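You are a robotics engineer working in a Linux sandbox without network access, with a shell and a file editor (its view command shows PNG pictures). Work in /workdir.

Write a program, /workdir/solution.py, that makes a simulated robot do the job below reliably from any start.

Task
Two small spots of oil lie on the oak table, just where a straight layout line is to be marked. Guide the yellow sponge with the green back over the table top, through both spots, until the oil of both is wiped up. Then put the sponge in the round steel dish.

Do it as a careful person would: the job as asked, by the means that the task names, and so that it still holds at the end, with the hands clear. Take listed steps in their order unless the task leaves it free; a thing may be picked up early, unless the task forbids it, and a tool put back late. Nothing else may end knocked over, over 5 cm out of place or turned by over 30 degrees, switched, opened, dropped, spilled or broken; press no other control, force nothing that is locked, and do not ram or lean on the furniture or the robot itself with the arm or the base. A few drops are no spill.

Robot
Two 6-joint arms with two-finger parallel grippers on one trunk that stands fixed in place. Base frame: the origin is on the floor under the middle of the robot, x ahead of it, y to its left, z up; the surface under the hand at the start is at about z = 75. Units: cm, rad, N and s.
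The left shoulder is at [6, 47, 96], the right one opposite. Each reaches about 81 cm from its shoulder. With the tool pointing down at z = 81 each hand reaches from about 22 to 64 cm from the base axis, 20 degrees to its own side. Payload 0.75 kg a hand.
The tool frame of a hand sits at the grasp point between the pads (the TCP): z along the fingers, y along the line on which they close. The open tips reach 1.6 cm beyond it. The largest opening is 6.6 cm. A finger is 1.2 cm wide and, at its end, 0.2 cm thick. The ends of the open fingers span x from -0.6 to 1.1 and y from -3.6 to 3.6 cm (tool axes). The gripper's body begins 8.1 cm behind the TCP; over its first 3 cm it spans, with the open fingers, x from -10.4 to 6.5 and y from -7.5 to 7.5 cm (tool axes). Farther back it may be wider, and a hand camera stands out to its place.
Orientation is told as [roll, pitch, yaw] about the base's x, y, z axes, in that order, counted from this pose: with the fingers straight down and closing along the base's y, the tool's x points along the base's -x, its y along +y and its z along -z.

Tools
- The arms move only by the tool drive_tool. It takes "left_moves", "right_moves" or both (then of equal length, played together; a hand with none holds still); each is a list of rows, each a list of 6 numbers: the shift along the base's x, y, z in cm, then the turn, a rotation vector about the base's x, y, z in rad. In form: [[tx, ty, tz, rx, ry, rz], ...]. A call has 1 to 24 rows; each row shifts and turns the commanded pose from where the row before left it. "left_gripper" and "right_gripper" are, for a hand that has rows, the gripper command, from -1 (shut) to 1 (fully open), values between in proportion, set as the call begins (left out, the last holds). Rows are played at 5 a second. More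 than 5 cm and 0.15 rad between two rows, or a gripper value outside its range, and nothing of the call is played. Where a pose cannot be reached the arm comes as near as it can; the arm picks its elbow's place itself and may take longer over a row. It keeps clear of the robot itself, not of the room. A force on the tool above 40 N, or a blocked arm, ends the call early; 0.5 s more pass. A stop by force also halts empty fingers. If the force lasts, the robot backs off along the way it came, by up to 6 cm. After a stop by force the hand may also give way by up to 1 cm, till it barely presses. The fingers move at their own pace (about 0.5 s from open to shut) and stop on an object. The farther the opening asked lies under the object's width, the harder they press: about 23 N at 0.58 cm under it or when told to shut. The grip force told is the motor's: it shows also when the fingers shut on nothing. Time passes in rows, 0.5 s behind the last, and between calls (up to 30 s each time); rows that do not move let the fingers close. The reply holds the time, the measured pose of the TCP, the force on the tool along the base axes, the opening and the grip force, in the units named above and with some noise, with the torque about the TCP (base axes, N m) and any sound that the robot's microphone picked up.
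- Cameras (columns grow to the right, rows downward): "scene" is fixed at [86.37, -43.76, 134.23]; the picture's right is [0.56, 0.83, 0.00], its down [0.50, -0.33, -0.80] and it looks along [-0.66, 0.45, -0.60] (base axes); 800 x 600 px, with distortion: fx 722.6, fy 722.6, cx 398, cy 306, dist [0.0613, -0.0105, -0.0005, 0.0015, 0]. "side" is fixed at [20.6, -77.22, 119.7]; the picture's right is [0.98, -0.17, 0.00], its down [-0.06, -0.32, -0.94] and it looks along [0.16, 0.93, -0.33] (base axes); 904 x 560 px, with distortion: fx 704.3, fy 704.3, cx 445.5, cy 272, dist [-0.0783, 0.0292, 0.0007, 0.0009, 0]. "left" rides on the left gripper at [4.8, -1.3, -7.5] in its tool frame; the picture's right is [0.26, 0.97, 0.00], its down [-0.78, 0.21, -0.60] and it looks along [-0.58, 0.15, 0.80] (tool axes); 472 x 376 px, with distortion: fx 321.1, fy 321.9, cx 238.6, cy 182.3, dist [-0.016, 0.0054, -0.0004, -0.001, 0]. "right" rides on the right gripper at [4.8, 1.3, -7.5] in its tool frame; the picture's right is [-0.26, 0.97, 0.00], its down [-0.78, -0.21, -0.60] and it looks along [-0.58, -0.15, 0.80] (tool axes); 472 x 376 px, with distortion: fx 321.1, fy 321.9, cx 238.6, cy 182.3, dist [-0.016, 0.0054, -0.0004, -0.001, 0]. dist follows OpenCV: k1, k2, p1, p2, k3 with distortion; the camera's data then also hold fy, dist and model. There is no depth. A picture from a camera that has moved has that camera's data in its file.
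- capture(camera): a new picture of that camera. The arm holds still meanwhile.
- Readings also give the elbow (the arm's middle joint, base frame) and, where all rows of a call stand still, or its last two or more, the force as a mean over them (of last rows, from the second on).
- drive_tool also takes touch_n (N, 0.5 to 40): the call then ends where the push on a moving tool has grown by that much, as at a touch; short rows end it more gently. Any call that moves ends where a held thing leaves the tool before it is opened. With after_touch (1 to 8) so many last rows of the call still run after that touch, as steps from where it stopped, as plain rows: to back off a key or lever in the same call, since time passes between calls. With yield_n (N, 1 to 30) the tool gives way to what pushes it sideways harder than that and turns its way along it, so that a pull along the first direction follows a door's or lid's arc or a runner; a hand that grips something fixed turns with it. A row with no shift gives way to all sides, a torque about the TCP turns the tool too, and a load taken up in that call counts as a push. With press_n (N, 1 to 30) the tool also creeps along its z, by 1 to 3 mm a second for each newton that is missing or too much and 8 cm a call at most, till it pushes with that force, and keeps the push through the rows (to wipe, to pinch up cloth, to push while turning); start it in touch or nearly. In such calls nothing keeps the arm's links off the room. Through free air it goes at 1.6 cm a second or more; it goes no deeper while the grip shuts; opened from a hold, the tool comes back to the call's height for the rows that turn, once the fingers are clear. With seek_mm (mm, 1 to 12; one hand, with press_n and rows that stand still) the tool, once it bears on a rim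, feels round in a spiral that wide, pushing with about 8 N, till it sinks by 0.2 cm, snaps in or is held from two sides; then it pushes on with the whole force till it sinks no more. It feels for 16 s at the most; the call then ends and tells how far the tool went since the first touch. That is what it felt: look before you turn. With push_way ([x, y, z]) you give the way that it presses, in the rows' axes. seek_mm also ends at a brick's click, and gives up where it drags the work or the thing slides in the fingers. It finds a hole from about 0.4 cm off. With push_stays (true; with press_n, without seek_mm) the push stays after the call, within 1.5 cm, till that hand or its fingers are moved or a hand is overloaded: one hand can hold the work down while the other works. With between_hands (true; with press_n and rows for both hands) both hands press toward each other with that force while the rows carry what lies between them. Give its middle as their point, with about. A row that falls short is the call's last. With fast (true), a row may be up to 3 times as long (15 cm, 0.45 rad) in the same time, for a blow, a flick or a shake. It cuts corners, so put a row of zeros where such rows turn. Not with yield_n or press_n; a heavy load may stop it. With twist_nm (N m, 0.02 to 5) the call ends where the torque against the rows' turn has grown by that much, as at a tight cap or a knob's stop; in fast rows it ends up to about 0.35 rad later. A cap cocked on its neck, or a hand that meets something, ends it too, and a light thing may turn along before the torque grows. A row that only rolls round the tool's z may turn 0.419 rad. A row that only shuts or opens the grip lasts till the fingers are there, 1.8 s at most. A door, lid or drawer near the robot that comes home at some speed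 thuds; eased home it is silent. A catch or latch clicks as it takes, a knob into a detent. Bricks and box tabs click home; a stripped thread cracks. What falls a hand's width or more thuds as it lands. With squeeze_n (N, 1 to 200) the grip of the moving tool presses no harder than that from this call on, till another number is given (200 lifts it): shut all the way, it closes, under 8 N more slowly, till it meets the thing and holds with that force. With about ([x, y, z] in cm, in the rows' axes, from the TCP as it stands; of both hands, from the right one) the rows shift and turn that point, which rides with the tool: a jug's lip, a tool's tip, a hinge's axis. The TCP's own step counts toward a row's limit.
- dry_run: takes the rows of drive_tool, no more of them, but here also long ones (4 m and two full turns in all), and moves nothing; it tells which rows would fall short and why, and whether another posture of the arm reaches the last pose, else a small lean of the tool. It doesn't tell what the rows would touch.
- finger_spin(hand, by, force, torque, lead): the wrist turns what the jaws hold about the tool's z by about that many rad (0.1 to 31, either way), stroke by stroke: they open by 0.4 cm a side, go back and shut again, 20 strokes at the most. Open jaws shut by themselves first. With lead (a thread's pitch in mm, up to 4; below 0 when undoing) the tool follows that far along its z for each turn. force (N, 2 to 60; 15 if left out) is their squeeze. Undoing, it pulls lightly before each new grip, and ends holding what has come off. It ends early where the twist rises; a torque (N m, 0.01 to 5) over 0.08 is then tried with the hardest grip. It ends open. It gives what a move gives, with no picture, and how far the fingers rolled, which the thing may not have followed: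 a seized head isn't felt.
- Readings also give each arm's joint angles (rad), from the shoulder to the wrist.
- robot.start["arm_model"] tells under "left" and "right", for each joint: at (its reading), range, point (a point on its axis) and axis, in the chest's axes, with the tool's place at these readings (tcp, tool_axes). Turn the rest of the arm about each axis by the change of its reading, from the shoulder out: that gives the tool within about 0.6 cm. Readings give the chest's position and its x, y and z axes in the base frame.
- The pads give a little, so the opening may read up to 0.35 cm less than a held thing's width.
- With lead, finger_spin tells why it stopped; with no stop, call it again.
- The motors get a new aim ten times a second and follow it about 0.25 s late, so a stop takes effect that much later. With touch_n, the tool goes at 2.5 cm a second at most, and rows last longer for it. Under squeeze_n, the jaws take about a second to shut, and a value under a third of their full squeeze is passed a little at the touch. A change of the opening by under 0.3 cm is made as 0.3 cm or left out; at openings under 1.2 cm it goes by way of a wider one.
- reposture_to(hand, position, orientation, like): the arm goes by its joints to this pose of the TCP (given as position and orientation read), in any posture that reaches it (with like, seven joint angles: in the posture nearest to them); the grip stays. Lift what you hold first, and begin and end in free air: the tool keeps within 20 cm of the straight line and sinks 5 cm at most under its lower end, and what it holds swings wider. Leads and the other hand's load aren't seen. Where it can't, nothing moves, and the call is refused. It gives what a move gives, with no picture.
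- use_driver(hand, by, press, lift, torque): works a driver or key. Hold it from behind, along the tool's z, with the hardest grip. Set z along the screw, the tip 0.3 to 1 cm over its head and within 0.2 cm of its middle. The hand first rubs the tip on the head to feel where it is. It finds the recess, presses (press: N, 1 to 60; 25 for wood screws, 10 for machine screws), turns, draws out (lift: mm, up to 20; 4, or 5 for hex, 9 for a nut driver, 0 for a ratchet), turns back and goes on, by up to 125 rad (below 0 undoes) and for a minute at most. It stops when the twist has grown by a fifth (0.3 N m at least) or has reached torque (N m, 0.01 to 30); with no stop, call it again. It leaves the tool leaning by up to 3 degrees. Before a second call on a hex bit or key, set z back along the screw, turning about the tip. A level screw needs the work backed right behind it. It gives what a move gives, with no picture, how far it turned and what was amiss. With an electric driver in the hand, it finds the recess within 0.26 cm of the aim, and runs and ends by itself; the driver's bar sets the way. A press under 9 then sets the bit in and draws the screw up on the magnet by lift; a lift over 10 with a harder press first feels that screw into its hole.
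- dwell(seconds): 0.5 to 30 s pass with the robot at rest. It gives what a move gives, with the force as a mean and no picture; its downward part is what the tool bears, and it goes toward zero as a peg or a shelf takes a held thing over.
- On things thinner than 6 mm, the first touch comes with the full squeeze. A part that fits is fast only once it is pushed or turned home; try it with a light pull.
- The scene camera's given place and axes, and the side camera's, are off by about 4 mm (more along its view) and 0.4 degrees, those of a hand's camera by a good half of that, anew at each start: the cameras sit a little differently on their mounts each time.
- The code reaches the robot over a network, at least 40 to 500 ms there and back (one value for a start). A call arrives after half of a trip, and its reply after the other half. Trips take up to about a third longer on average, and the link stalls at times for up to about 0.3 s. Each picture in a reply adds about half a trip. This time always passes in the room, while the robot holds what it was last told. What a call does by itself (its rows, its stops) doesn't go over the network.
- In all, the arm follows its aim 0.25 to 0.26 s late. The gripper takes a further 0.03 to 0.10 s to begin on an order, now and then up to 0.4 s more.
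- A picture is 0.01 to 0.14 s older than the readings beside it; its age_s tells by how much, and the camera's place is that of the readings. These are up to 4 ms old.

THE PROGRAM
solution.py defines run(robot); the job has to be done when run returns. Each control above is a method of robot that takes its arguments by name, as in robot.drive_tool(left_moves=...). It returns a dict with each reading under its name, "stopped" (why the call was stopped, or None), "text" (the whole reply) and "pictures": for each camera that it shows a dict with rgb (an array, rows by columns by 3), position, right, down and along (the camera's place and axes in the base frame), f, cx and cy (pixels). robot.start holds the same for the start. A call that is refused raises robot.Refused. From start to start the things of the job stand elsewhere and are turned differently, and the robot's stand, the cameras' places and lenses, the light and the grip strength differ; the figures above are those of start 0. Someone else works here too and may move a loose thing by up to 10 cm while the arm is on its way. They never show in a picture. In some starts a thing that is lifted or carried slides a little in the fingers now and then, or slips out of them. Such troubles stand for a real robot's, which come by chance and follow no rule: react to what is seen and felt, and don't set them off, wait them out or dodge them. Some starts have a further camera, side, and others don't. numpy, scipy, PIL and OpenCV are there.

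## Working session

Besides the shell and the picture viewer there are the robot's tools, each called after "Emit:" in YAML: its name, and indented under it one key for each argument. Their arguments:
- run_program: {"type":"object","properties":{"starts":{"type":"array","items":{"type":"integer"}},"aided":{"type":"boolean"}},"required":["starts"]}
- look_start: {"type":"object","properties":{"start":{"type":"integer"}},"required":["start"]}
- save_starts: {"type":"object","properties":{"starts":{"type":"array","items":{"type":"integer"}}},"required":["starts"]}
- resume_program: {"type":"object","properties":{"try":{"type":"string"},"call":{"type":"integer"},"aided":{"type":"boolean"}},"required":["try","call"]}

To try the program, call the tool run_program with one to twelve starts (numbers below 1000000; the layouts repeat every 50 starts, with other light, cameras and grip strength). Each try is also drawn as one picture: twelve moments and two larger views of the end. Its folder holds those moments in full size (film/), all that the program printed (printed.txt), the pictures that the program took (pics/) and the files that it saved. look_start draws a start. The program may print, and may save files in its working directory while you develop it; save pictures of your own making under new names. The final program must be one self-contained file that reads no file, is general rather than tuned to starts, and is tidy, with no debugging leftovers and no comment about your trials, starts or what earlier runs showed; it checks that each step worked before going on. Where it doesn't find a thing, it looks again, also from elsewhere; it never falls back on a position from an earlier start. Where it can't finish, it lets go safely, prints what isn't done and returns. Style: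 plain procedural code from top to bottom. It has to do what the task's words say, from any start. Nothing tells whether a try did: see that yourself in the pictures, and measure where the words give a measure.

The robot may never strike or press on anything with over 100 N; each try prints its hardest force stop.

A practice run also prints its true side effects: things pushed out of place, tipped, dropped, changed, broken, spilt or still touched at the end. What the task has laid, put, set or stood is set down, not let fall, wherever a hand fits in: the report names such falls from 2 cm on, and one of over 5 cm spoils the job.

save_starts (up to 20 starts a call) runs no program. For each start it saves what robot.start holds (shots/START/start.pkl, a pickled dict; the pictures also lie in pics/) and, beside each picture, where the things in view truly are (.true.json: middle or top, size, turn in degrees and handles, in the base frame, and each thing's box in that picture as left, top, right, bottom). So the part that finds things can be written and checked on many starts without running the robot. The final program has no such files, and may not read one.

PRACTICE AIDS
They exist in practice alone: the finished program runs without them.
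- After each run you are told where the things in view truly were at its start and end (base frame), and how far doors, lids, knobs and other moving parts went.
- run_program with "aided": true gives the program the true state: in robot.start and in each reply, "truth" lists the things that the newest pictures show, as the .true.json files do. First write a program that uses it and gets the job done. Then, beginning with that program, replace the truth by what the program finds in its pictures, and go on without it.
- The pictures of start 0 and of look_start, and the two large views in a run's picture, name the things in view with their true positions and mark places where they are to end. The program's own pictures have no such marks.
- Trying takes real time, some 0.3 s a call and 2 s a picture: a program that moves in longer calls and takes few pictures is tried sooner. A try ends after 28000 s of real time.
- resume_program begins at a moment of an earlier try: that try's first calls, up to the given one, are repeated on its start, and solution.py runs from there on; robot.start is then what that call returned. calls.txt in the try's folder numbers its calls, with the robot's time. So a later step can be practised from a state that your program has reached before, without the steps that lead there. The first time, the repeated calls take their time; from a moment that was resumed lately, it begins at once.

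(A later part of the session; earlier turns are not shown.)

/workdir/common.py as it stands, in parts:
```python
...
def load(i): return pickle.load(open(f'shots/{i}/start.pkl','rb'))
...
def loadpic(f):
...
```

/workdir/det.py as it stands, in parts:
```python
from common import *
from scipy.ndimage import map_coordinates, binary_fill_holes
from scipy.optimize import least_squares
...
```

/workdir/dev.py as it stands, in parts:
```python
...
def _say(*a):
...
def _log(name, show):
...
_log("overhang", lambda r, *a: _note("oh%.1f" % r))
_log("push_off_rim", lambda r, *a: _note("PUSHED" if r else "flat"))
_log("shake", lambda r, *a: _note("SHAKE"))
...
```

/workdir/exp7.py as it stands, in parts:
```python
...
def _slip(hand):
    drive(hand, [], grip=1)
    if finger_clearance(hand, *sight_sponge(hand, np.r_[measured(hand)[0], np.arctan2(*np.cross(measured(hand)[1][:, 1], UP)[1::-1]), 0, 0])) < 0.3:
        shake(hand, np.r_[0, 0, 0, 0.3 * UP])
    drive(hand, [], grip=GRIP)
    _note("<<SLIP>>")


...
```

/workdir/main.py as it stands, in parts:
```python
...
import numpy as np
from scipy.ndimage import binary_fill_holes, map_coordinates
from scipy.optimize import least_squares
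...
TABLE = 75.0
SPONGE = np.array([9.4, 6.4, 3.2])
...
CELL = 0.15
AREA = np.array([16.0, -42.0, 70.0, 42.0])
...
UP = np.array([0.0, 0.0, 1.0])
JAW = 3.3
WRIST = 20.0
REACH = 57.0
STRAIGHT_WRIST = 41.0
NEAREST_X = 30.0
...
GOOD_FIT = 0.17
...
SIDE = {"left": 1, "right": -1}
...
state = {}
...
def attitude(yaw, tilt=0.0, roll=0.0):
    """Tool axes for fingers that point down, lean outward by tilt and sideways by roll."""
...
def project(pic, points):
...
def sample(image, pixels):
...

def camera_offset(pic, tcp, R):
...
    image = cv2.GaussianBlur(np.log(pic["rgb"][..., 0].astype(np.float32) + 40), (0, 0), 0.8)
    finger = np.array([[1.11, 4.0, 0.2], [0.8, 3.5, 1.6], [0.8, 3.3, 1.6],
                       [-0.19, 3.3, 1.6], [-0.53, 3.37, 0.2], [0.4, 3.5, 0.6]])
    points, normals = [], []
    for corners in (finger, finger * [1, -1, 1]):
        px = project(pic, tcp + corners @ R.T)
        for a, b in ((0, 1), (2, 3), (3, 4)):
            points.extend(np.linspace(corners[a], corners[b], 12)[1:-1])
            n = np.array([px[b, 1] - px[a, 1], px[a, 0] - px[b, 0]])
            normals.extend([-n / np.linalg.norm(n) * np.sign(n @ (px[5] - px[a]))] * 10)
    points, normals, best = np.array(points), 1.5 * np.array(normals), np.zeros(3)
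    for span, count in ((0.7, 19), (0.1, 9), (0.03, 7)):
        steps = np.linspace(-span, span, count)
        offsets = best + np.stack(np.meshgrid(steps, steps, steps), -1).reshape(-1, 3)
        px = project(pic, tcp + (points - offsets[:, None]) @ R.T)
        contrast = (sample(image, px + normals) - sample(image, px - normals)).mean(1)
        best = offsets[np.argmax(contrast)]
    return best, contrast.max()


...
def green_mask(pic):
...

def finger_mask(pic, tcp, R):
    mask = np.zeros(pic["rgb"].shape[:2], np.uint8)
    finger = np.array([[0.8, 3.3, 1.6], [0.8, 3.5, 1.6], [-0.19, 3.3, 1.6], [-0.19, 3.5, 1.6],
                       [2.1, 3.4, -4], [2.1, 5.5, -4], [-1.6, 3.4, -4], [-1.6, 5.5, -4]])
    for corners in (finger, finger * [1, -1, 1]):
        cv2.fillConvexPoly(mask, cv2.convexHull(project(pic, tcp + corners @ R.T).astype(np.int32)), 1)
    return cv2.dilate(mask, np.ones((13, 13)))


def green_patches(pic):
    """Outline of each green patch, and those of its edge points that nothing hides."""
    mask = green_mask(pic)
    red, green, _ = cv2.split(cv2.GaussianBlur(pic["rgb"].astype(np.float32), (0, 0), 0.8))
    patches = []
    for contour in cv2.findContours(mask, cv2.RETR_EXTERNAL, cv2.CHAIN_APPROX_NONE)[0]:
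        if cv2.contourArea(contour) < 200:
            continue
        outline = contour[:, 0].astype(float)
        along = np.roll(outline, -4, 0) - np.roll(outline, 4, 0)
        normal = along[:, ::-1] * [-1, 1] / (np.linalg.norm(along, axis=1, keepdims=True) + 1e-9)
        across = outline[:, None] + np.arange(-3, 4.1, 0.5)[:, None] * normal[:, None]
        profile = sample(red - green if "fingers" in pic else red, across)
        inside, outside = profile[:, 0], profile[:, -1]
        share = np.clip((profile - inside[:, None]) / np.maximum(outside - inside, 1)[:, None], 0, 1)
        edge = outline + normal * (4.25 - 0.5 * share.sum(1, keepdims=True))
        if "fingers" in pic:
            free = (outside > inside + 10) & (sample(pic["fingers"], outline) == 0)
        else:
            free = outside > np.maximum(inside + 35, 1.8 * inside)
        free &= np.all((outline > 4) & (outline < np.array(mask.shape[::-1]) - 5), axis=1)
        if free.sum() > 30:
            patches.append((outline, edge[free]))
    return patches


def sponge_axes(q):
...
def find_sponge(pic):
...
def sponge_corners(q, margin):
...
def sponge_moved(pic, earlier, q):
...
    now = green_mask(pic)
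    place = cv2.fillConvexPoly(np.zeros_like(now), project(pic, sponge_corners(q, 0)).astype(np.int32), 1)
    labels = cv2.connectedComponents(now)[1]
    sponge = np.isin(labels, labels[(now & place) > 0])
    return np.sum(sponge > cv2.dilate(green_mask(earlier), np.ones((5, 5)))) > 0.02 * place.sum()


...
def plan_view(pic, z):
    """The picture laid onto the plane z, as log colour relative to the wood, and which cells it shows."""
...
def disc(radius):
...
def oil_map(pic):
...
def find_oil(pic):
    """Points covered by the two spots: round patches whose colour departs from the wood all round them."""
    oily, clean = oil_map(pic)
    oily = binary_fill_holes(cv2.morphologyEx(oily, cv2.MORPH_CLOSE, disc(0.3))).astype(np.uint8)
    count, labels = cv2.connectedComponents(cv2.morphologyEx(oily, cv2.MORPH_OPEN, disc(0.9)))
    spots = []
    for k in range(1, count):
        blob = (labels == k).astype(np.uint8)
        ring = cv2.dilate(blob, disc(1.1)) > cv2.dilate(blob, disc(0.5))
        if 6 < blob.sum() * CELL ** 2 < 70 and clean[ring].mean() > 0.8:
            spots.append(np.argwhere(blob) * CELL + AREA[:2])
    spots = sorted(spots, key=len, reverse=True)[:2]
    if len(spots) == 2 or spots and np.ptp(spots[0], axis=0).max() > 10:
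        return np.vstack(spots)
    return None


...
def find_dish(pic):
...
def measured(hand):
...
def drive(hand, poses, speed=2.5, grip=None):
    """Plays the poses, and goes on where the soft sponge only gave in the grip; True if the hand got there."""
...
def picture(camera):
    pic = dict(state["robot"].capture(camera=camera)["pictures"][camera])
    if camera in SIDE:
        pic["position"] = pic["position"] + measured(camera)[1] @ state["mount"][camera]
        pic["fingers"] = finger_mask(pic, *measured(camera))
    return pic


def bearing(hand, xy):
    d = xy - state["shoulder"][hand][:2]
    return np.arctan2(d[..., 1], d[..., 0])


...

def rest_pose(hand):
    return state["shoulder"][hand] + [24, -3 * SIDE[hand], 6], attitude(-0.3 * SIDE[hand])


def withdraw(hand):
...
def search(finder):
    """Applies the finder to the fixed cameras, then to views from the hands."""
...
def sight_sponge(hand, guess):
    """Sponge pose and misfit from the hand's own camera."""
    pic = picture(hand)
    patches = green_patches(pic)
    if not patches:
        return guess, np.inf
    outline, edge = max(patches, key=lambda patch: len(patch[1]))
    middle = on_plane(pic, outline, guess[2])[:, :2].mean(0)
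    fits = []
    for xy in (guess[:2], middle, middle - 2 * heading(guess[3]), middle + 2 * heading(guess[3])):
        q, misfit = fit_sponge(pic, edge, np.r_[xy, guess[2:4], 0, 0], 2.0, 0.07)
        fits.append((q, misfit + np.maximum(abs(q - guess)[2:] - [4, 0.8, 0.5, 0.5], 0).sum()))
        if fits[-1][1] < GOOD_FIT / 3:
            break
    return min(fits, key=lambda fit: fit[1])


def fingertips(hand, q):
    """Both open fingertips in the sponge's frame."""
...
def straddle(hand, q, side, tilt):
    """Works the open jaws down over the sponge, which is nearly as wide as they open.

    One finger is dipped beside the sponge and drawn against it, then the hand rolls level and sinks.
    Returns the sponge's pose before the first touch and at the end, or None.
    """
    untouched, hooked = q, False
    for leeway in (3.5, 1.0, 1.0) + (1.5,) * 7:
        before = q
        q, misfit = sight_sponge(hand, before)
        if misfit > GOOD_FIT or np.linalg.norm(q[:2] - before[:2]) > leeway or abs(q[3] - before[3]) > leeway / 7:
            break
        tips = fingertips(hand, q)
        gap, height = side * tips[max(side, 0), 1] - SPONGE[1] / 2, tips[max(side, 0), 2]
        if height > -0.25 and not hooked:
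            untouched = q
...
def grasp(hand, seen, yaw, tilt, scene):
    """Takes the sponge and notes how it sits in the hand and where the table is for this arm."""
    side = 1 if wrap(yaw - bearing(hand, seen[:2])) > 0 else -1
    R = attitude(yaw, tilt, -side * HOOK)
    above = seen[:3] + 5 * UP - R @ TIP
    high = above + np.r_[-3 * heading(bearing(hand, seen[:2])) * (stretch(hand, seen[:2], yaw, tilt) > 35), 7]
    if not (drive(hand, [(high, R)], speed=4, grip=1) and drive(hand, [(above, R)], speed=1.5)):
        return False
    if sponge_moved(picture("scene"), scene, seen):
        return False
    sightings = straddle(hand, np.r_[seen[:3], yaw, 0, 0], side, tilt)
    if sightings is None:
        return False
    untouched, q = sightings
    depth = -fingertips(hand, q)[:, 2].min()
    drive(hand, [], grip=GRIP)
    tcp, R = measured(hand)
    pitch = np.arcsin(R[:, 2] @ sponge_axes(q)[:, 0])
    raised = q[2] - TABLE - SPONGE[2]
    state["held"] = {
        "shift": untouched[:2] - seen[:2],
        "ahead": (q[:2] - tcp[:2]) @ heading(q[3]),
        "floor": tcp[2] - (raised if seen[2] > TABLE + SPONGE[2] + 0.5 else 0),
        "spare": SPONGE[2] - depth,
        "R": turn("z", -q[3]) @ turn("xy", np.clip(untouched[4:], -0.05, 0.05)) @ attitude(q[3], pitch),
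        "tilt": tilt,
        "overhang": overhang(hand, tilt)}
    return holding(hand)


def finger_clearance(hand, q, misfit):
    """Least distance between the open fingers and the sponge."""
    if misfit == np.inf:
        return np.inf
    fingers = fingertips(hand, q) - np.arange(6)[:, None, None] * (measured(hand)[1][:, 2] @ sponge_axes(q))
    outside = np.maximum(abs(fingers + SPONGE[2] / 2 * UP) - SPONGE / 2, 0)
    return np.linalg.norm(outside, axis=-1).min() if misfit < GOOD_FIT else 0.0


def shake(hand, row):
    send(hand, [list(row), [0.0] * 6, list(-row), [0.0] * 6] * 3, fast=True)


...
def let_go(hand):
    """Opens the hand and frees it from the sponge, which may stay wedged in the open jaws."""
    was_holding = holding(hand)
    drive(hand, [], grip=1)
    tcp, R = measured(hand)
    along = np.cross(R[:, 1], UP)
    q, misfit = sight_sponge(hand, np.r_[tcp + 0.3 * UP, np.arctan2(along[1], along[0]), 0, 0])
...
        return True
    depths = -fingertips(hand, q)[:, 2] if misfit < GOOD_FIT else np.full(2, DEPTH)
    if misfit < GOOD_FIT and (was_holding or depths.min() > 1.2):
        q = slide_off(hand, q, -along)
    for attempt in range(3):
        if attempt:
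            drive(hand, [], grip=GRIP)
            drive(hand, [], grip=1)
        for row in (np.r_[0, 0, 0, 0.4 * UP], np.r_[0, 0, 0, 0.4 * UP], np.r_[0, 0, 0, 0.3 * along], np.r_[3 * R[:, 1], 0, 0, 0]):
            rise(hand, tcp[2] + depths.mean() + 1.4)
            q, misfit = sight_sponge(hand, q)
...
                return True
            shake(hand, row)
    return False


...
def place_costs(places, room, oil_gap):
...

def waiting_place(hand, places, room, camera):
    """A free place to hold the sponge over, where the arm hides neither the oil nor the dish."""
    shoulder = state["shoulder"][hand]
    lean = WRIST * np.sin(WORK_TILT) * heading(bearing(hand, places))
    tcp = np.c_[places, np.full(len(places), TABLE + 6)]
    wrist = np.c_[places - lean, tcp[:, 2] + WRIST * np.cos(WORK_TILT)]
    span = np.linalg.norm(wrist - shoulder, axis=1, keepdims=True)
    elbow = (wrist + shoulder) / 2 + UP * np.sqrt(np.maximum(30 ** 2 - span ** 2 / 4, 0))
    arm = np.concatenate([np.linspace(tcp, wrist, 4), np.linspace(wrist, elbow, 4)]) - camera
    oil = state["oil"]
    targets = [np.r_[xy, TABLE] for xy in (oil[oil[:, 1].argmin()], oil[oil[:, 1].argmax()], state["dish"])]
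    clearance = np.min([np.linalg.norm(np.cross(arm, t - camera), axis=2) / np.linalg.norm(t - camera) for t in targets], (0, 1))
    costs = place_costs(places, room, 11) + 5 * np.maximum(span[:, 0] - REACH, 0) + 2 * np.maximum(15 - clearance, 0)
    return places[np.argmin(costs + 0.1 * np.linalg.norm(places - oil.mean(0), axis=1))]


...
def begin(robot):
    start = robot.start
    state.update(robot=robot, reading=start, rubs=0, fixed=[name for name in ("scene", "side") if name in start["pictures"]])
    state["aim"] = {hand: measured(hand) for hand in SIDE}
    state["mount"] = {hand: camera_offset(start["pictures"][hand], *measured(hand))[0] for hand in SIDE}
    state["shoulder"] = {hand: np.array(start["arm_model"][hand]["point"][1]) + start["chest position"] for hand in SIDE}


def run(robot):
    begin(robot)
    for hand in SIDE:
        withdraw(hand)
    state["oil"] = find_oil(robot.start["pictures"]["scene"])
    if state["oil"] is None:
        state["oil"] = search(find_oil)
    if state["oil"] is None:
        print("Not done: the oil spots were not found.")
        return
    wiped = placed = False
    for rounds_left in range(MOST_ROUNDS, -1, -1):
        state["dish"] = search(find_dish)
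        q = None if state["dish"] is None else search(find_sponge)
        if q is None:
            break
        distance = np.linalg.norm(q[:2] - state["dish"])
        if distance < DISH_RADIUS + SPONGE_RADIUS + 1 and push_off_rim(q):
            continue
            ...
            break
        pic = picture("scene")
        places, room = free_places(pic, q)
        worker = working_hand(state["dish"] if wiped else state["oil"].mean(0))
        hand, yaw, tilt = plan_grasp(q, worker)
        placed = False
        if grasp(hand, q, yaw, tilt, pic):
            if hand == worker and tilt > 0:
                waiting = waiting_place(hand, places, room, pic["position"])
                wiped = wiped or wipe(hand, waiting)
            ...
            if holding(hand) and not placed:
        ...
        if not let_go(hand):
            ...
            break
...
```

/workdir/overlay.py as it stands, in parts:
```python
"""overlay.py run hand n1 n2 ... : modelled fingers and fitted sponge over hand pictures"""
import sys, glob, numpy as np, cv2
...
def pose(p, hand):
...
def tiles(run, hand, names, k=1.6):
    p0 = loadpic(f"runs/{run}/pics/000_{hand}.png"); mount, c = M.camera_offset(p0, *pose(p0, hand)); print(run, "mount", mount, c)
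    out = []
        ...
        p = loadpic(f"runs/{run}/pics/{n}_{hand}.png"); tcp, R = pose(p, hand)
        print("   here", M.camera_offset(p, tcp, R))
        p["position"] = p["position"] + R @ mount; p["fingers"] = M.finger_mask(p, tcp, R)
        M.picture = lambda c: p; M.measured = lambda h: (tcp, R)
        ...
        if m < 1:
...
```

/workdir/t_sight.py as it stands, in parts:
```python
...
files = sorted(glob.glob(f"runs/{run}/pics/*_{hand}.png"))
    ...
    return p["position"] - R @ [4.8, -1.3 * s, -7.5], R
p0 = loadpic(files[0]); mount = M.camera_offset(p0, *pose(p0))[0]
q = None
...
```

Emit:
save_starts:
  starts: [2020,2021,2022,2023,2024,2025,2026,2027,2028,2029,2030,2031,2032,2033,2034,2035,2036,2037,2038,2039]

```text
shots/2020: start.pkl, pics/000_scene.true.json, pics/000_right.true.json, pics/000_left.true.json, pics/000_side.true.json
shots/2021: start.pkl, pics/000_scene.true.json, pics/000_right.true.json, pics/000_left.true.json, pics/000_side.true.json
shots/2022: start.pkl, pics/000_scene.true.json, pics/000_right.true.json, pics/000_left.true.json, pics/000_side.true.json
shots/2023: start.pkl, pics/000_scene.true.json, pics/000_right.true.json, pics/000_left.true.json, pics/000_side.true.json
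shots/2024: start.pkl, pics/000_scene.true.json, pics/000_right.true.json, pics/000_left.true.json, pics/000_side.true.json
shots/2025: start.pkl, pics/000_scene.true.json, pics/000_right.true.json, pics/000_left.true.json, pics/000_side.true.json
shots/2026: start.pkl, pics/000_scene.true.json, pics/000_right.true.json, pics/000_left.true.json, pics/000_side.true.json
shots/2027: start.pkl, pics/000_scene.true.json, pics/000_right.true.json, pics/000_left.true.json, pics/000_side.true.json
shots/2028: start.pkl, pics/000_scene.true.json, pics/000_right.true.json, pics/000_left.true.json, pics/000_side.true.json
shots/2029: start.pkl, pics/000_scene.true.json, pics/000_right.true.json, pics/000_left.true.json, pics/000_side.true.json
shots/2030: start.pkl, pics/000_scene.true.json, pics/000_right.true.json, pics/000_left.true.json, pics/000_side.true.json
shots/2031: start.pkl, pics/000_scene.true.json, pics/000_right.true.json, pics/000_left.true.json, pics/000_side.true.json
shots/2032: start.pkl, pics/000_scene.true.json, pics/000_right.true.json, pics/000_left.true.json, pics/000_side.true.json
shots/2033: start.pkl, pics/000_scene.true.json, pics/000_right.true.json, pics/000_left.true.json, pics/000_side.true.json
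shots/2034: start.pkl, pics/000_scene.true.json, pics/000_right.true.json, pics/000_left.true.json, pics/000_side.true.json
shots/2035: start.pkl, pics/000_scene.true.json, pics/000_right.true.json, pics/000_left.true.json, pics/000_side.true.json
shots/2036: start.pkl, pics/000_scene.true.json, pics/000_right.true.json, pics/000_left.true.json, pics/000_side.true.json
shots/2037: start.pkl, pics/000_scene.true.json, pics/000_right.true.json, pics/000_left.true.json, pics/000_side.true.json
shots/2038: start.pkl, pics/000_scene.true.json, pics/000_right.true.json, pics/000_left.true.json, pics/000_side.true.json
shots/2039: start.pkl, pics/000_scene.true.json, pics/000_right.true.json, pics/000_left.true.json, pics/000_side.true.json
```

Emit:
save_starts:
  starts: [2040,2041,2042,2043,2044,2045,2046,2047,2048,2049,2095,2145,2195,2245,2092,2099,2142,2149,2090,2096]

```text
shots/2040: start.pkl, pics/000_scene.true.json, pics/000_right.true.json, pics/000_left.true.json, pics/000_side.true.json
shots/2041: start.pkl, pics/000_scene.true.json, pics/000_right.true.json, pics/000_left.true.json, pics/000_side.true.json
shots/2042: start.pkl, pics/000_scene.true.json, pics/000_right.true.json, pics/000_left.true.json, pics/000_side.true.json
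shots/2043: start.pkl, pics/000_scene.true.json, pics/000_right.true.json, pics/000_left.true.json, pics/000_side.true.json
shots/2044: start.pkl, pics/000_scene.true.json, pics/000_right.true.json, pics/000_left.true.json, pics/000_side.true.json
shots/2045: start.pkl, pics/000_scene.true.json, pics/000_right.true.json, pics/000_left.true.json, pics/000_side.true.json
shots/2046: start.pkl, pics/000_scene.true.json, pics/000_right.true.json, pics/000_left.true.json, pics/000_side.true.json
shots/2047: start.pkl, pics/000_scene.true.json, pics/000_right.true.json, pics/000_left.true.json, pics/000_side.true.json
shots/2048: start.pkl, pics/000_scene.true.json, pics/000_right.true.json, pics/000_left.true.json, pics/000_side.true.json
shots/2049: start.pkl, pics/000_scene.true.json, pics/000_right.true.json, pics/000_left.true.json, pics/000_side.true.json
shots/2095: start.pkl, pics/000_scene.true.json, pics/000_right.true.json, pics/000_left.true.json, pics/000_side.true.json
shots/2145: start.pkl, pics/000_scene.true.json, pics/000_right.true.json, pics/000_left.true.json, pics/000_side.true.json
shots/2195: start.pkl, pics/000_scene.true.json, pics/000_right.true.json, pics/000_left.true.json, pics/000_side.true.json
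shots/2245: start.pkl, pics/000_scene.true.json, pics/000_right.true.json, pics/000_left.true.json, pics/000_side.true.json
shots/2092: start.pkl, pics/000_scene.true.json, pics/000_right.true.json, pics/000_left.true.json, pics/000_side.true.json
shots/2099: start.pkl, pics/000_scene.true.json, pics/000_right.true.json, pics/000_left.true.json, pics/000_side.true.json
shots/2142: start.pkl, pics/000_scene.true.json, pics/000_right.true.json, pics/000_left.true.json, pics/000_side.true.json
shots/2149: start.pkl, pics/000_scene.true.json, pics/000_right.true.json, pics/000_left.true.json, pics/000_side.true.json
shots/2090: start.pkl, pics/000_scene.true.json, pics/000_right.true.json, pics/000_left.true.json, pics/000_side.true.json
shots/2096: start.pkl, pics/000_scene.true.json, pics/000_right.true.json, pics/000_left.true.json, pics/000_side.true.json
```

```bash
cd /workdir; python - <<'EOF'
import glob, json, numpy as np, cv2
ps = {}
for f in glob.glob("shots/*/pics/000_scene.json") + glob.glob("runs/*/pics/000_scene.json"):
    n = int(f.split("/")[1].split("start")[-1]); ps[n] = np.array(json.load(open(f))["position"])
im = np.full((620, 700, 3), 255, np.uint8)
def px(p): return int(350 - 3.3 * p[1]), int(520 - 3.3 * p[0])
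cv2.rectangle(im, px((22, 90)), px((62, -90)), (150, 200, 230), 1)
for s in (47, -47): cv2.circle(im, px((6, s)), 8, (0, 0, 0), -1); cv2.circle(im, px((30, s * 44 / 47)), 8, (0, 0, 255), 1)
for n, p in ps.items():
    cv2.putText(im, "%d" % p[2], px(p), 0, 0.35, (255, 0, 0), 1); cv2.circle(im, px(p), 2, (0, 0, 0), -1)
cv2.imwrite("view/m.png", im); print(len(ps))
print([(n, ps[n].round().tolist()) for n in sorted(ps) if n % 50 == 45])
EOF
```

```text
134
[(45, [28.0, -70.0, 131.0]), (2045, [87.0, -10.0, 143.0]), (2095, [87.0, -5.0, 141.0]), (2145, [-10.0, -35.0, 152.0]), (2195, [-20.0, -45.0, 136.0]), (2245, [64.0, 25.0, 156.0])]
```

View /workdir/view/m.png

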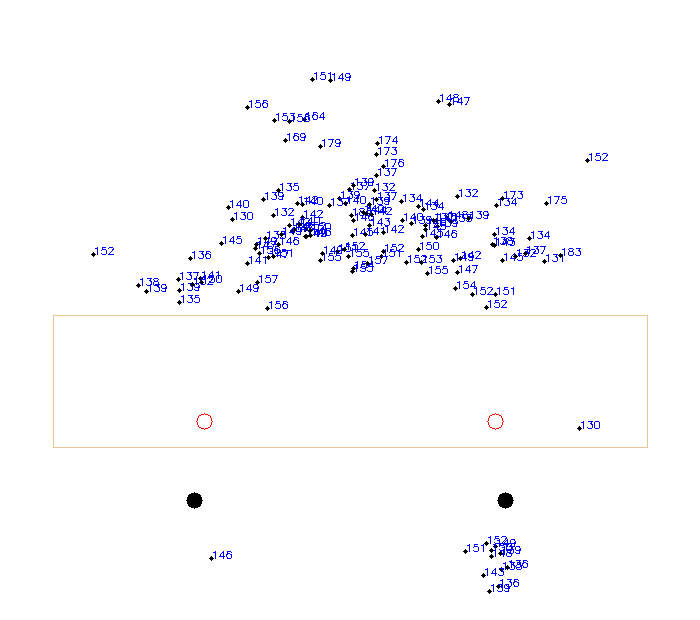

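```bash
cd /workdir; cat > t_start.py <<'EOF'
import sys, glob, json, pickle, numpy as np
import main as M
np.set_printoptions(precision=1, suppress=True, linewidth=200)
errs = []
for d in sorted(glob.glob("shots/2???")):
    start = pickle.load(open(d + "/start.pkl", "rb")); pic = start["pictures"]["scene"]
    pic = {k: np.asarray(v) if isinstance(v, list) else v for k, v in pic.items()}
    truth = {}
    for f in glob.glob(d + "/pics/*.true.json"):
        t = json.load(open(f)); t = t if isinstance(t, list) else t.get("things", t)
        for x in t: truth[x["name"]] = x
    dish = M.find_dish(pic); M.state["dish"] = np.zeros(2) if dish is None else dish
    q, oil = M.find_sponge(pic), M.find_oil(pic)
    td = [v for k, v in truth.items() if "dish" in k][0]; td = np.array(td.get("centre", td.get("top")))
    ed = np.inf if dish is None else np.linalg.norm(dish - td[:2])
    es = np.inf if q is None else np.linalg.norm(q[:2] - truth["sponge"]["centre"][:2])
    size = None if oil is None else np.ptp(oil, axis=0)
    errs.append((ed, es))
    if ed > 1.5 or es > 1.5 or oil is None or not (3 < size[0] < 6 and 12 < size[1] < 15.5):
        print(d, pic["position"], "dish %.1f sponge %.1f" % (ed, es), size)
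print(len(errs), np.percentile(errs, [50, 90], axis=0))
print([(d[6:], pickle.load(open(d + "/start.pkl", "rb"))["pictures"]["scene"]["position"]) for d in sorted(glob.glob("shots/2???")) if pickle.load(open(d + "/start.pkl", "rb"))["pictures"]["scene"]["position"][0] < 60])
print(start["arm_model"]["right"]["range"])
EOF
python t_start.py
```

```text
shots/2009 [-14.9 -46.  135.5] dish 2.1 sponge 2.3 [ 4.2 12.6]
shots/2021 [125.9 -30.2 147.2] dish 0.2 sponge 0.1 None
shots/2025 [121.2  13.9 164.2] dish 2.1 sponge 2.0 None
shots/2034 [133.4  11.4 151.3] dish 0.5 sponge 0.5 None
shots/2038 [121.   22.8 153.6] dish 1.0 sponge 1.3 None
60 [[0.6 0.6]
 [1.  1. ]]
[('2007', array([-21.6, -42.3, 139.7])), ('2009', array([-14.9, -46. , 135.5])), ('2011', array([-11.2, -42.8, 148.8])), ('2017', array([-16.7, -40.5, 143.1])), ('2028', array([-14.3, -47.8, 136.8])), ('2145', array([ -9.6, -35. , 152. ])), ('2195', array([-20.1, -45. , 136.1]))]
[[-3.05433, 3.05433], [-1.81514, 1.22173], [0.0, 0.0], [0.03491, 3.10669], [-3.05433, 3.05433], [-1.8326, 2.19911], [-3.05433, 3.05433]]
```

```bash
cd /workdir; cat > t_oil.py <<'EOF'
import sys, glob, numpy as np, cv2
from common import loadpic, rectify
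import main as M
tiles = []
for d in sys.argv[1:]:
    p = loadpic(f"shots/{d}/pics/000_scene.png")
    dish = M.find_dish(p)
    x0, y0 = dish[0] - 24, dish[1] - 17
    i0, j0 = max(0, int((x0 - M.AREA[0]) / M.CELL)), int((y0 - M.AREA[1]) / M.CELL)
    colour, seen = M.plan_view(p, 75); oily, clean = M.oil_map(p)
    v = np.clip(np.exp(colour) * [220, 180, 130], 0, 255).astype(np.uint8)[..., ::-1]
    m = np.zeros_like(v); m[clean] = (90, 90, 90); m[oily > 0] = (0, 255, 255)
    a = np.vstack([x[i0:i0 + 170, j0:j0 + 240] for x in (v, m)]).copy()
    a = cv2.resize(a, None, fx=1.5, fy=1.5); cv2.putText(a, d, (3, 14), 0, 0.5, (0, 0, 255), 1)
    tiles.append(np.vstack([cv2.resize(p["rgb"][..., ::-1], (360, 270), interpolation=cv2.INTER_AREA), a]))
cv2.imwrite("view/m.png", np.hstack(tiles))
EOF
python t_oil.py 2021 2025 2034 2038
```

```text
(no output)
```

View /workdir/view/m.png

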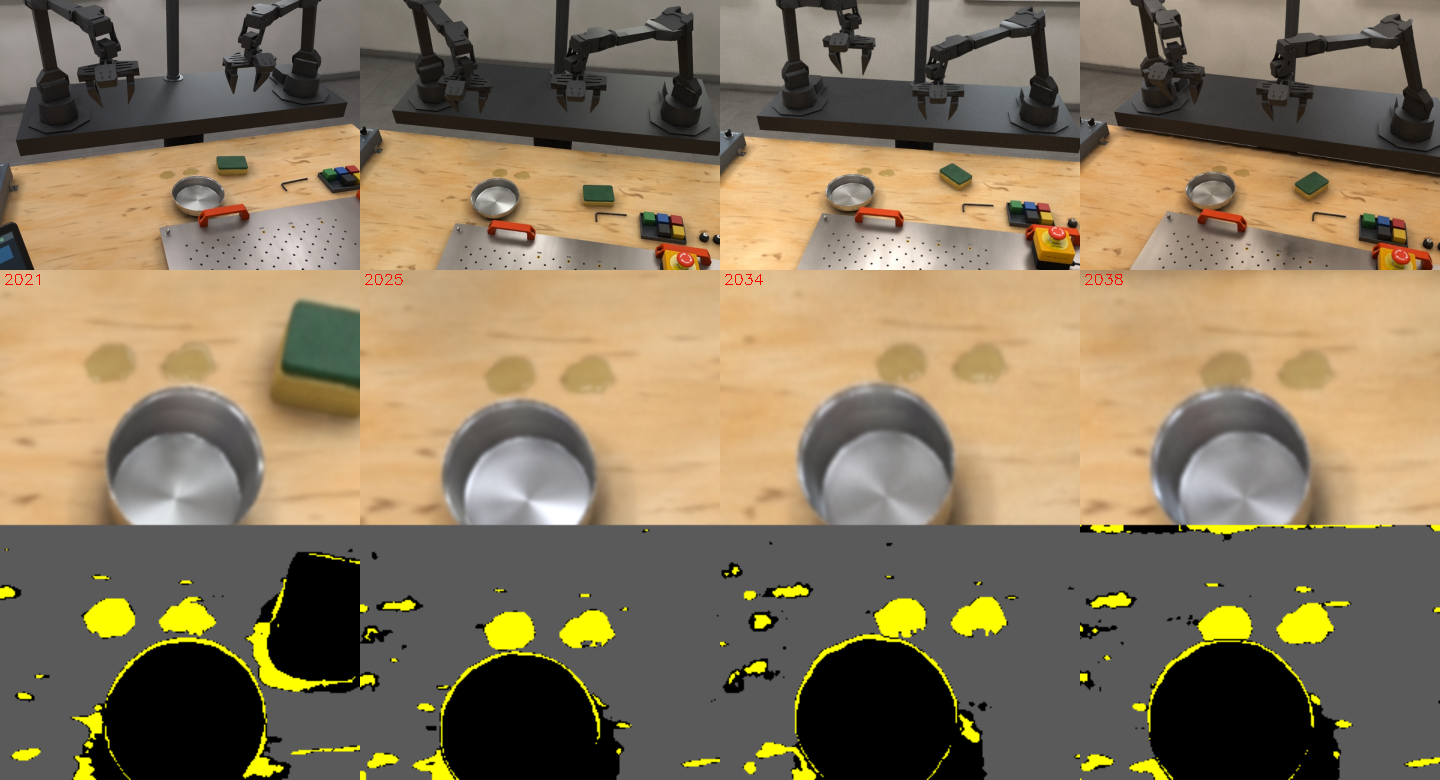

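```bash
cd /workdir; cat > /tmp/t4.py <<'EOF'
import sys, glob; sys.path.insert(0, "/workdir")
import numpy as np, cv2
from scipy.ndimage import binary_fill_holes
from common import loadpic
import main as M
np.set_printoptions(precision=2, suppress=True, linewidth=200)
fs = {}
for f in glob.glob("shots/*/pics/000_scene.png") + glob.glob("runs/*/pics/000_scene.png"):
    fs[int(f.split("/")[1].split("start")[-1])] = f
true, false = [], []
for n, f in sorted(fs.items()):
    oily, clean = M.oil_map(loadpic(f))
    oily = cv2.morphologyEx(oily, cv2.MORPH_CLOSE, M.disc(0.3))
    count, gaps, stats, _ = cv2.connectedComponentsWithStats(1 - oily, connectivity=4)
    oily |= (stats[:, cv2.CC_STAT_AREA] * M.CELL ** 2 < 20)[gaps]
    count, labels = cv2.connectedComponents(cv2.morphologyEx(oily, cv2.MORPH_OPEN, M.disc(0.9)))
    blobs = []
    for k in range(1, count):
        blob = (labels == k).astype(np.uint8)
        ring = cv2.dilate(blob, M.disc(1.1)) > cv2.dilate(blob, M.disc(0.5))
        if 6 < blob.sum() * M.CELL ** 2 < 70:
            blobs.append((clean[ring].mean(), blob.sum() * M.CELL ** 2, *(np.argwhere(blob).mean(0) * M.CELL + M.AREA[:2]), n))
    blobs.sort(reverse=True); true += blobs[:2]; false += blobs[2:]
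    if len(blobs) < 2 or not 7 < np.hypot(blobs[0][2] - blobs[1][2], blobs[0][3] - blobs[1][3]) < 9: print("odd", n, np.array(blobs))
print(len(fs)); print(np.array(sorted(true)[:8])); print(np.array(sorted(false)[::-1][:6])); print(np.array(true)[:, 1].min(), np.array(true)[:, 1].max())
EOF
python /tmp/t4.py
```

```text
odd 123437 [[     0.93     13.88     36.33     -5.61 123437.  ]
 [     0.5      12.78     52.32    -18.23 123437.  ]
 [     0.47     46.35     21.5      25.58 123437.  ]
 [     0.45     12.55     37.84     12.08 123437.  ]
 [     0.28      6.14     21.69    -30.84 123437.  ]]
134
[[     0.5      12.78     52.32    -18.23 123437.  ]
 [     0.66     15.64     29.87    -15.16   2038.  ]
 [     0.73     16.4      35.91    -13.51   2034.  ]
 [     0.76     15.91     38.07    -12.82   2025.  ]
 [     0.76     14.13     35.92     -6.01   2021.  ]
 [     0.81     17.37     30.93    -14.72 500038.  ]
 [     0.84     15.84     35.56    -14.22   1375.  ]
 [     0.91     13.77     36.04     -0.81     10.  ]]
[[   0.86    6.84   35.68   40.42 2022.  ]
 [   0.84    6.03   35.59   40.58   20.  ]
 [   0.83    6.08   40.55   39.54 2005.  ]
 [   0.74   11.63   36.96  -29.91 2011.  ]
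 [   0.6    49.18   39.57    5.76 2017.  ]
 [   0.57   14.98   41.68   21.03   34.  ]]
12.1725 18.1125
```

```bash
cd /workdir; ls -d runs/*start123437; sed -i 's#p = loadpic(f"shots/{d}/pics/000_scene.png")#p = loadpic((glob.glob(f"shots/{d}/pics/000_scene.png") + glob.glob(f"runs/*start{d}/pics/000_scene.png"))[0])#; s#dish\[1\] - 17#dish[1] - 22#' t_oil.py; python t_oil.py 123437 2011 2017; python -c "
import glob, main as M; from common import loadpic
o = M.find_oil(loadpic(glob.glob('runs/*start123437/pics/000_scene.png')[0])); print(None if o is None else (o.min(0), o.max(0)))"
```

```text
runs/029_start123437
None
```

View /workdir/view/m.png

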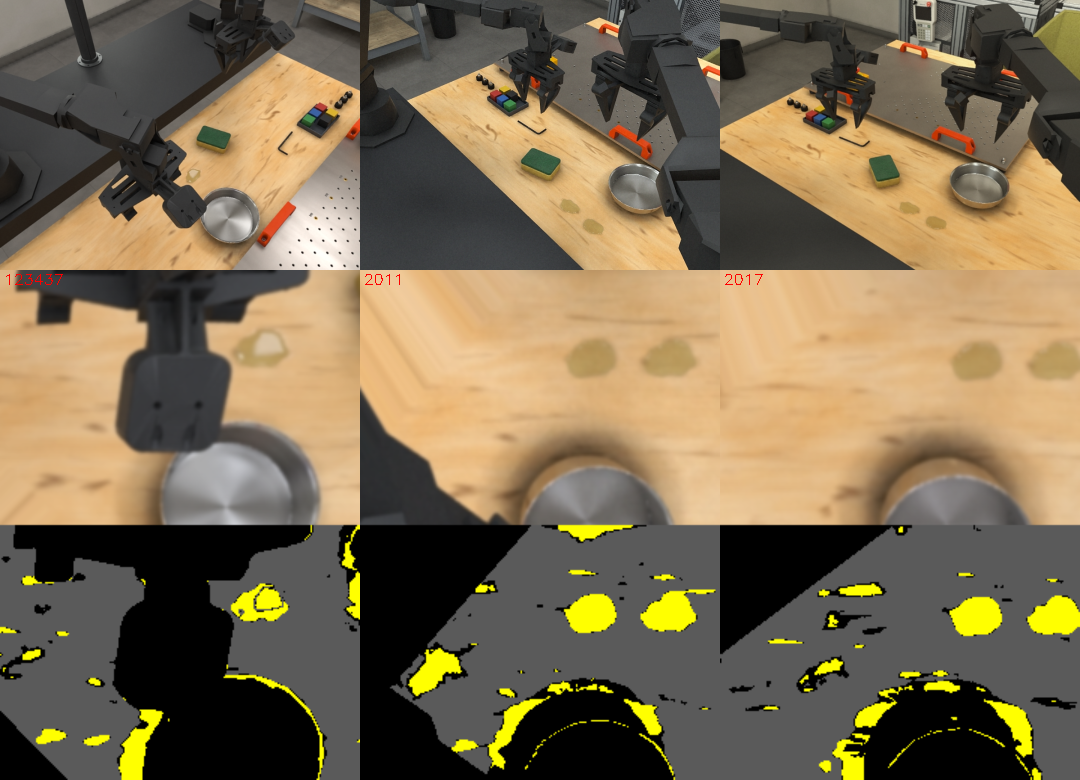

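```bash
cd /workdir; cp main.py main_v5.py; python - <<'EOF'
s = open("main.py").read()
def swap(a, b):
    global s
    assert s.count(a) == 1, (s.count(a), a)
    s = s.replace(a, b)

# oil
swap("from scipy.ndimage import binary_fill_holes, map_coordinates", "from scipy.ndimage import map_coordinates")
swap('''    oily = binary_fill_holes(cv2.morphologyEx(oily, cv2.MORPH_CLOSE, disc(0.3))).astype(np.uint8)
''', '''    oily = cv2.morphologyEx(oily, cv2.MORPH_CLOSE, disc(0.3))
    _, gaps, sizes, _ = cv2.connectedComponentsWithStats(1 - oily, connectivity=4)
    oily |= (sizes[:, cv2.CC_STAT_AREA] * CELL ** 2 < 20)[gaps]
''')
swap('''        if 6 < blob.sum() * CELL ** 2 < 70 and clean[ring].mean() > 0.8:
            spots.append(np.argwhere(blob) * CELL + AREA[:2])
    spots = sorted(spots, key=len, reverse=True)[:2]
    if len(spots) == 2 or spots and np.ptp(spots[0], axis=0).max() > 10:
        return np.vstack(spots)
    return None
''', '''        if 8 < blob.sum() * CELL ** 2 < 40 and clean[ring].mean() > 0.6:
            spots.append((clean[ring].mean(), np.argwhere(blob) * CELL + AREA[:2]))
    if not spots:
        return None
    oil = np.vstack([points for _, points in sorted(spots, key=lambda spot: -spot[0])[:2]])
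    return oil if 9 < np.ptp(oil, axis=0).max() < 22 else None
''')
swap('''    state["oil"] = find_oil(robot.start["pictures"]["scene"])
    if state["oil"] is None:
        state["oil"] = search(find_oil)
    if state["oil"] is None:
''', '''    state["oil"] = search(find_oil)
    if state["oil"] is None:
        state["oil"] = find_oil(robot.start["pictures"]["scene"])
    if state["oil"] is None:
''')

# calibration
swap('''def camera_offset(pic, tcp, R):
    """How far a hand camera sits off its given place, from the edges of the open fingers."""
    image = cv2.GaussianBlur(np.log(pic["rgb"][..., 0].astype(np.float32) + 40), (0, 0), 0.8)
''', '''def camera_offset(pic, tcp, R, views):
    """How far a hand camera sits off its given place, from the edges of the open fingers in several views."""
    image = cv2.GaussianBlur(np.log(np.float32(views)[..., 0] + 40).mean(0), (0, 0), 0.8)
''')
swap('''    return best, contrast.max()
''', '''    return best
''')
swap('''def bearing(hand, xy):
''', '''def calibrate(hand):
    """Adds a view of the open, empty fingers; what lies behind them differs from view to view and averages out."""
    pic = state["robot"].capture(camera=hand)["pictures"][hand]
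    state["views"][hand].append(pic["rgb"])
    state["mount"][hand] = camera_offset(pic, *measured(hand), state["views"][hand])


def bearing(hand, xy):
''')
swap('''    state["mount"] = {hand: camera_offset(start["pictures"][hand], *measured(hand))[0] for hand in SIDE}
''', '''    state["views"] = {hand: [start["pictures"][hand]["rgb"]] for hand in SIDE}
    state["mount"] = {hand: np.zeros(3) for hand in SIDE}
''')
swap('''    if not (drive(hand, [(high, R)], speed=4, grip=1) and drive(hand, [(above, R)], speed=1.5)):
        return False
''', '''    for position, speed in ((high, 4), (above, 1.5)):
        if not drive(hand, [(position, R)], speed, grip=1):
            return False
        calibrate(hand)
''')
swap('''    for hand in SIDE:
        withdraw(hand)
''', '''    for hand in SIDE:
        withdraw(hand)
        calibrate(hand)
''')

# rest pose
swap('''def rest_pose(hand):
    return state["shoulder"][hand] + [24, -3 * SIDE[hand], 6], attitude(-0.3 * SIDE[hand])
''', '''def view_clearance(hand, tcp, wrist, targets):
    """For each target on the table and each place of the arm: how far the arm stays off the scene camera's view of it."""
    camera, reach = state["robot"].start["pictures"]["scene"]["position"], wrist - state["shoulder"][hand]
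    span = np.linalg.norm(reach, axis=1, keepdims=True)
    upward = UP - reach * reach[:, 2:] / span ** 2
    upward /= np.linalg.norm(upward, axis=1, keepdims=True)
    elbow = wrist - reach / 2 + upward * np.sqrt(np.maximum(LINK ** 2 - span ** 2 / 4, 0))
    arm = np.concatenate([np.linspace(tcp, wrist, 4), np.linspace(wrist, elbow, 4)]) - camera
    sights = [np.r_[xy, TABLE] - camera for xy in targets]
    return np.array([np.linalg.norm(np.cross(arm, sight), axis=2).min(0) / np.linalg.norm(sight) for sight in sights])


def rest_pose(hand):
    """A pose near the shoulder in which the arm leaves the middle of the table in view."""
    offsets = np.array([[24, -3, 6], [26, 24, 6], [12, -22, 10]]) * [1, SIDE[hand], 1]
    yaws = np.array([-0.3, 0.6, -0.7]) * SIDE[hand]
    tcp = state["shoulder"][hand] + offsets
    clearance = view_clearance(hand, tcp, tcp + WRIST * UP, [(x, y) for x in (32, 44, 56) for y in (-20, 0, 20)])
    best = np.argmin(np.maximum(12 - clearance, 0).mean(0) + [0, 0.3, 0.6])
    return tcp[best], attitude(yaws[best])
''')
swap('''WRIST = 20.0
''', '''WRIST = 20.0
LINK = 30.0
''')
swap('''def waiting_place(hand, places, room, camera):''', '''def waiting_place(hand, places, room):''')
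swap('''    shoulder = state["shoulder"][hand]
    lean = WRIST''', '''    oil = state["oil"]
    lean = WRIST''')
swap('''    span = np.linalg.norm(wrist - shoulder, axis=1, keepdims=True)
    elbow = (wrist + shoulder) / 2 + UP * np.sqrt(np.maximum(30 ** 2 - span ** 2 / 4, 0))
    arm = np.concatenate([np.linspace(tcp, wrist, 4), np.linspace(wrist, elbow, 4)]) - camera
    oil = state["oil"]
    targets = [np.r_[xy, TABLE] for xy in (oil[oil[:, 1].argmin()], oil[oil[:, 1].argmax()], state["dish"])]
    clearance = np.min([np.linalg.norm(np.cross(arm, t - camera), axis=2) / np.linalg.norm(t - camera) for t in targets], (0, 1))
    costs = place_costs(places, room, 11) + 5 * np.maximum(span[:, 0] - REACH, 0) + 2 * np.maximum(15 - clearance, 0)
''', '''    span = np.linalg.norm(wrist - state["shoulder"][hand], axis=1)
    clearance = view_clearance(hand, tcp, wrist, [oil[oil[:, 1].argmin()], oil[oil[:, 1].argmax()], state["dish"]]).min(0)
    costs = place_costs(places, room, 11) + 5 * np.maximum(span - REACH, 0) + 2 * np.maximum(15 - clearance, 0)
''')
swap('''waiting_place(hand, places, room, pic["position"])''', '''waiting_place(hand, places, room)''')

# moved check only where the sponge was in view before
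swap('''    """Whether the sponge now covers a place that was not green in the earlier picture."""
    now = green_mask(pic)
    place = cv2.fillConvexPoly(np.zeros_like(now), project(pic, sponge_corners(q, 0)).astype(np.int32), 1)
''', '''    """Whether the sponge, in full view in the earlier picture, now covers a place that was not green there."""
    now, before = green_mask(pic), green_mask(earlier)
    place = cv2.fillConvexPoly(np.zeros_like(now), project(pic, sponge_corners(q, 0)).astype(np.int32), 1)
    if before[place > 0].mean() < 0.85:
        return False
''')
swap("cv2.dilate(green_mask(earlier), np.ones((5, 5)))", "cv2.dilate(before, np.ones((5, 5)))")
swap("for leeway in (3.5, 1.0, 1.0) + (1.5,) * 7:", "for leeway in (4.5, 1.0, 1.0) + (1.5,) * 7:")

# release check
old = s[s.index("def finger_clearance("):s.index("def shake(")]
swap(old, '''def fingers_free(hand, q, misfit):
    """Whether the open fingers are clear of the sponge; without a good fit, whether it leaves a gap to one of them."""
    if misfit > GOOD_FIT:
        green = cv2.connectedComponents(green_mask(picture(hand)))[1]
        sides = [np.unique(green[mask > 0]) for mask in picture(hand)["fingers"]]
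        return not np.intersect1d(*sides).any()
    fingers = fingertips(hand, q) - np.arange(6)[:, None, None] * (measured(hand)[1][:, 2] @ sponge_axes(q))
    outside = np.maximum(abs(fingers + SPONGE[2] / 2 * UP) - SPONGE / 2, 0)
    return np.linalg.norm(outside, axis=-1).min() > 0.6


'''.replace('''        green = cv2.connectedComponents(green_mask(picture(hand)))[1]
        sides = [np.unique(green[mask > 0]) for mask in picture(hand)["fingers"]]
        return not np.intersect1d(*sides).any()
''', '''        pic = picture(hand)
        patches = cv2.connectedComponents(green_mask(pic))[1]
        return not np.intersect1d(*[patches[mask > 0] for mask in pic["fingers"]]).any()
'''))
s = s.replace("if finger_clearance(hand, q, misfit) > 0.6:", "if fingers_free(hand, q, misfit):")
swap('''def finger_mask(pic, tcp, R):
    mask = np.zeros(pic["rgb"].shape[:2], np.uint8)
''', '''def finger_masks(pic, tcp, R):
    masks = []
''')
swap('''        cv2.fillConvexPoly(mask, cv2.convexHull(project(pic, tcp + corners @ R.T).astype(np.int32)), 1)
    return cv2.dilate(mask, np.ones((13, 13)))
''', '''        hull = cv2.convexHull(project(pic, tcp + corners @ R.T).astype(np.int32))
        masks.append(cv2.dilate(cv2.fillConvexPoly(np.zeros(pic["rgb"].shape[:2], np.uint8), hull, 1), np.ones((13, 13))))
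    return np.array(masks)
''')
swap('''(sample(pic["fingers"], outline) == 0)''', '''(sample(pic["fingers"].max(0), outline) == 0)''')
swap('''pic["fingers"] = finger_mask(pic, *measured(camera))''', '''pic["fingers"] = finger_masks(pic, *measured(camera))''')
open("main.py", "w").write(s)

for f in ("t_sight.py", "overlay.py"):
    t = open(f).read().replace("M.finger_mask(", "M.finger_masks(")
    t = t.replace("mount = M.camera_offset(p0, *pose(p0))[0]", "mount = M.camera_offset(p0, *pose(p0), [loadpic(f)['rgb'] for f in files[:4]])")
    t = t.replace('mount, c = M.camera_offset(p0, *pose(p0, hand)); print(run, "mount", mount, c)', 'mount = M.camera_offset(p0, *pose(p0, hand), [loadpic(f)["rgb"] for f in sorted(glob.glob(f"runs/{run}/pics/*_{hand}.png"))[:4]]); print(run, "mount", mount)')
    t = t.replace('        print("   here", M.camera_offset(p, tcp, R))\n', "")
    open(f, "w").write(t)
t = open("exp7.py").read()
t = t.replace("if finger_clearance(hand, *sight", "if not fingers_free(hand, *sight").replace("0, 0])) < 0.3:", "0, 0])):")
open("exp7.py", "w").write(t)
t = open("dev.py").read()
t = t.replace('_log("push_off_rim"', '_log("calibrate", lambda r, h: _say("mount", h, state["mount"][h].round(2).tolist()))\n_log("push_off_rim"')
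open("dev.py", "w").write(t)
EOF
python t_start.py | head -5; cat > /tmp/t5.py <<'EOF'
import sys, glob, json, types; sys.path.insert(0, "/workdir")
import numpy as np
from common import loadpic
import main as M
from overlay import pose
np.set_printoptions(precision=2, suppress=True, linewidth=200)
fs = {}
for f in glob.glob("shots/*/pics/000_scene.png") + glob.glob("runs/*/pics/000_scene.png"):
    fs[int(f.split("/")[1].split("start")[-1])] = f
M.state["shoulder"] = {"left": np.array([6, 47, 96.]), "right": np.array([6, -47, 96.])}
for n, f in sorted(fs.items()):
    p = loadpic(f)
    M.state["robot"] = types.SimpleNamespace(start={"pictures": {"scene": p}})
    r = {h: M.rest_pose(h)[0] for h in M.SIDE}
    if any(abs(abs(v[1]) - 44) > 1 for v in r.values()): print(n, p["position"].round(), *r.values())
    o = M.find_oil(p)
    if o is None or not (3 < np.ptp(o[:, 0]) < 6 and 12 < np.ptp(o[:, 1]) < 15.5): print("oil", n, None if o is None else np.ptp(o, axis=0))
for run in ("034_start1162", "036_start42", "036_start49"):
    ps = [loadpic(f) for f in sorted(glob.glob(f"runs/{run}/pics/*_left.png"))[:3]]
    print(run, [M.camera_offset(ps[0], *pose(ps[0], "left"), [p["rgb"] for p in ps[:k]]) for k in (1, 2, 3)])
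for run, hand, names in (("036_start42", "left", ("033", "035")), ("036_start45", "right", ("058", "064")), ("035_start37", "right", [f[-13:-10] for f in sorted(glob.glob("runs/035_start37/pics/*_right.png"))[-9:]]), ("036_start49", "left", [f[-12:-9] for f in sorted(glob.glob("runs/036_start49/pics/*_left.png"))[14:24]])):
    out = []
    for n in names:
        p = loadpic(f"runs/{run}/pics/{n}_{hand}.png"); p["fingers"] = M.finger_masks(p, *pose(p, hand)); M.picture = lambda h: p
        out.append(M.fingers_free(hand, None, 9))
    print(run, out)
EOF
python /tmp/t5.py
```

```text
shots/2009 [-14.9 -46.  135.5] dish 2.1 sponge 2.3 [ 4.2 12.6]
shots/2025 [121.2  13.9 164.2] dish 2.1 sponge 2.0 [ 4.3 12.6]
60 [[0.6 0.6]
 [1.  1. ]]
[('2007', array([-21.6, -42.3, 139.7])), ('2009', array([-14.9, -46. , 135.5])), ('2011', array([-11.2, -42.8, 148.8])), ('2017', array([-16.7, -40.5, 143.1])), ('2028', array([-14.3, -47.8, 136.8])), ('2145', array([ -9.6, -35. , 152. ])), ('2195', array([-20.1, -45. , 136.1]))]
27 [ -8. -44. 149.] [ 30.  44. 102.] [ 32. -71. 102.]
45 [ 28. -70. 131.] [ 30.  44. 102.] [ 18. -25. 106.]
2009 [-15. -46. 135.] [ 30.  44. 102.] [ 32. -71. 102.]
2028 [-14. -48. 137.] [ 30.  44. 102.] [ 32. -71. 102.]
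2195 [-20. -45. 136.] [ 30.  44. 102.] [ 32. -71. 102.]
6003 [-10. -46. 139.] [ 30.  44. 102.] [ 32. -71. 102.]
oil 123437 None
034_start1162 [array([ 0.34, -0.4 , -0.42]), array([ 0.12, -0.17,  0.05]), array([ 0.12, -0.17,  0.05])]
036_start42 [array([ 0.12,  0.35, -0.38]), array([-0.16,  0.21,  0.26]), array([-0.16,  0.21,  0.26])]
036_start49 [array([ 0.06,  0.15, -0.57]), array([-0.19,  0.01,  0.05]), array([-0.19,  0.02,  0.04])]
036_start42 [True, True]
036_start45 [True, True]
035_start37 [False, False, False, False, False, False, False, False, False]
036_start49 [False, False, False, False, False, False, False, False, False, False]
```

```bash
cd /workdir; cp main.py main_v6.py; cat main.py dev.py > solution.py
```

```text
(no output)
```

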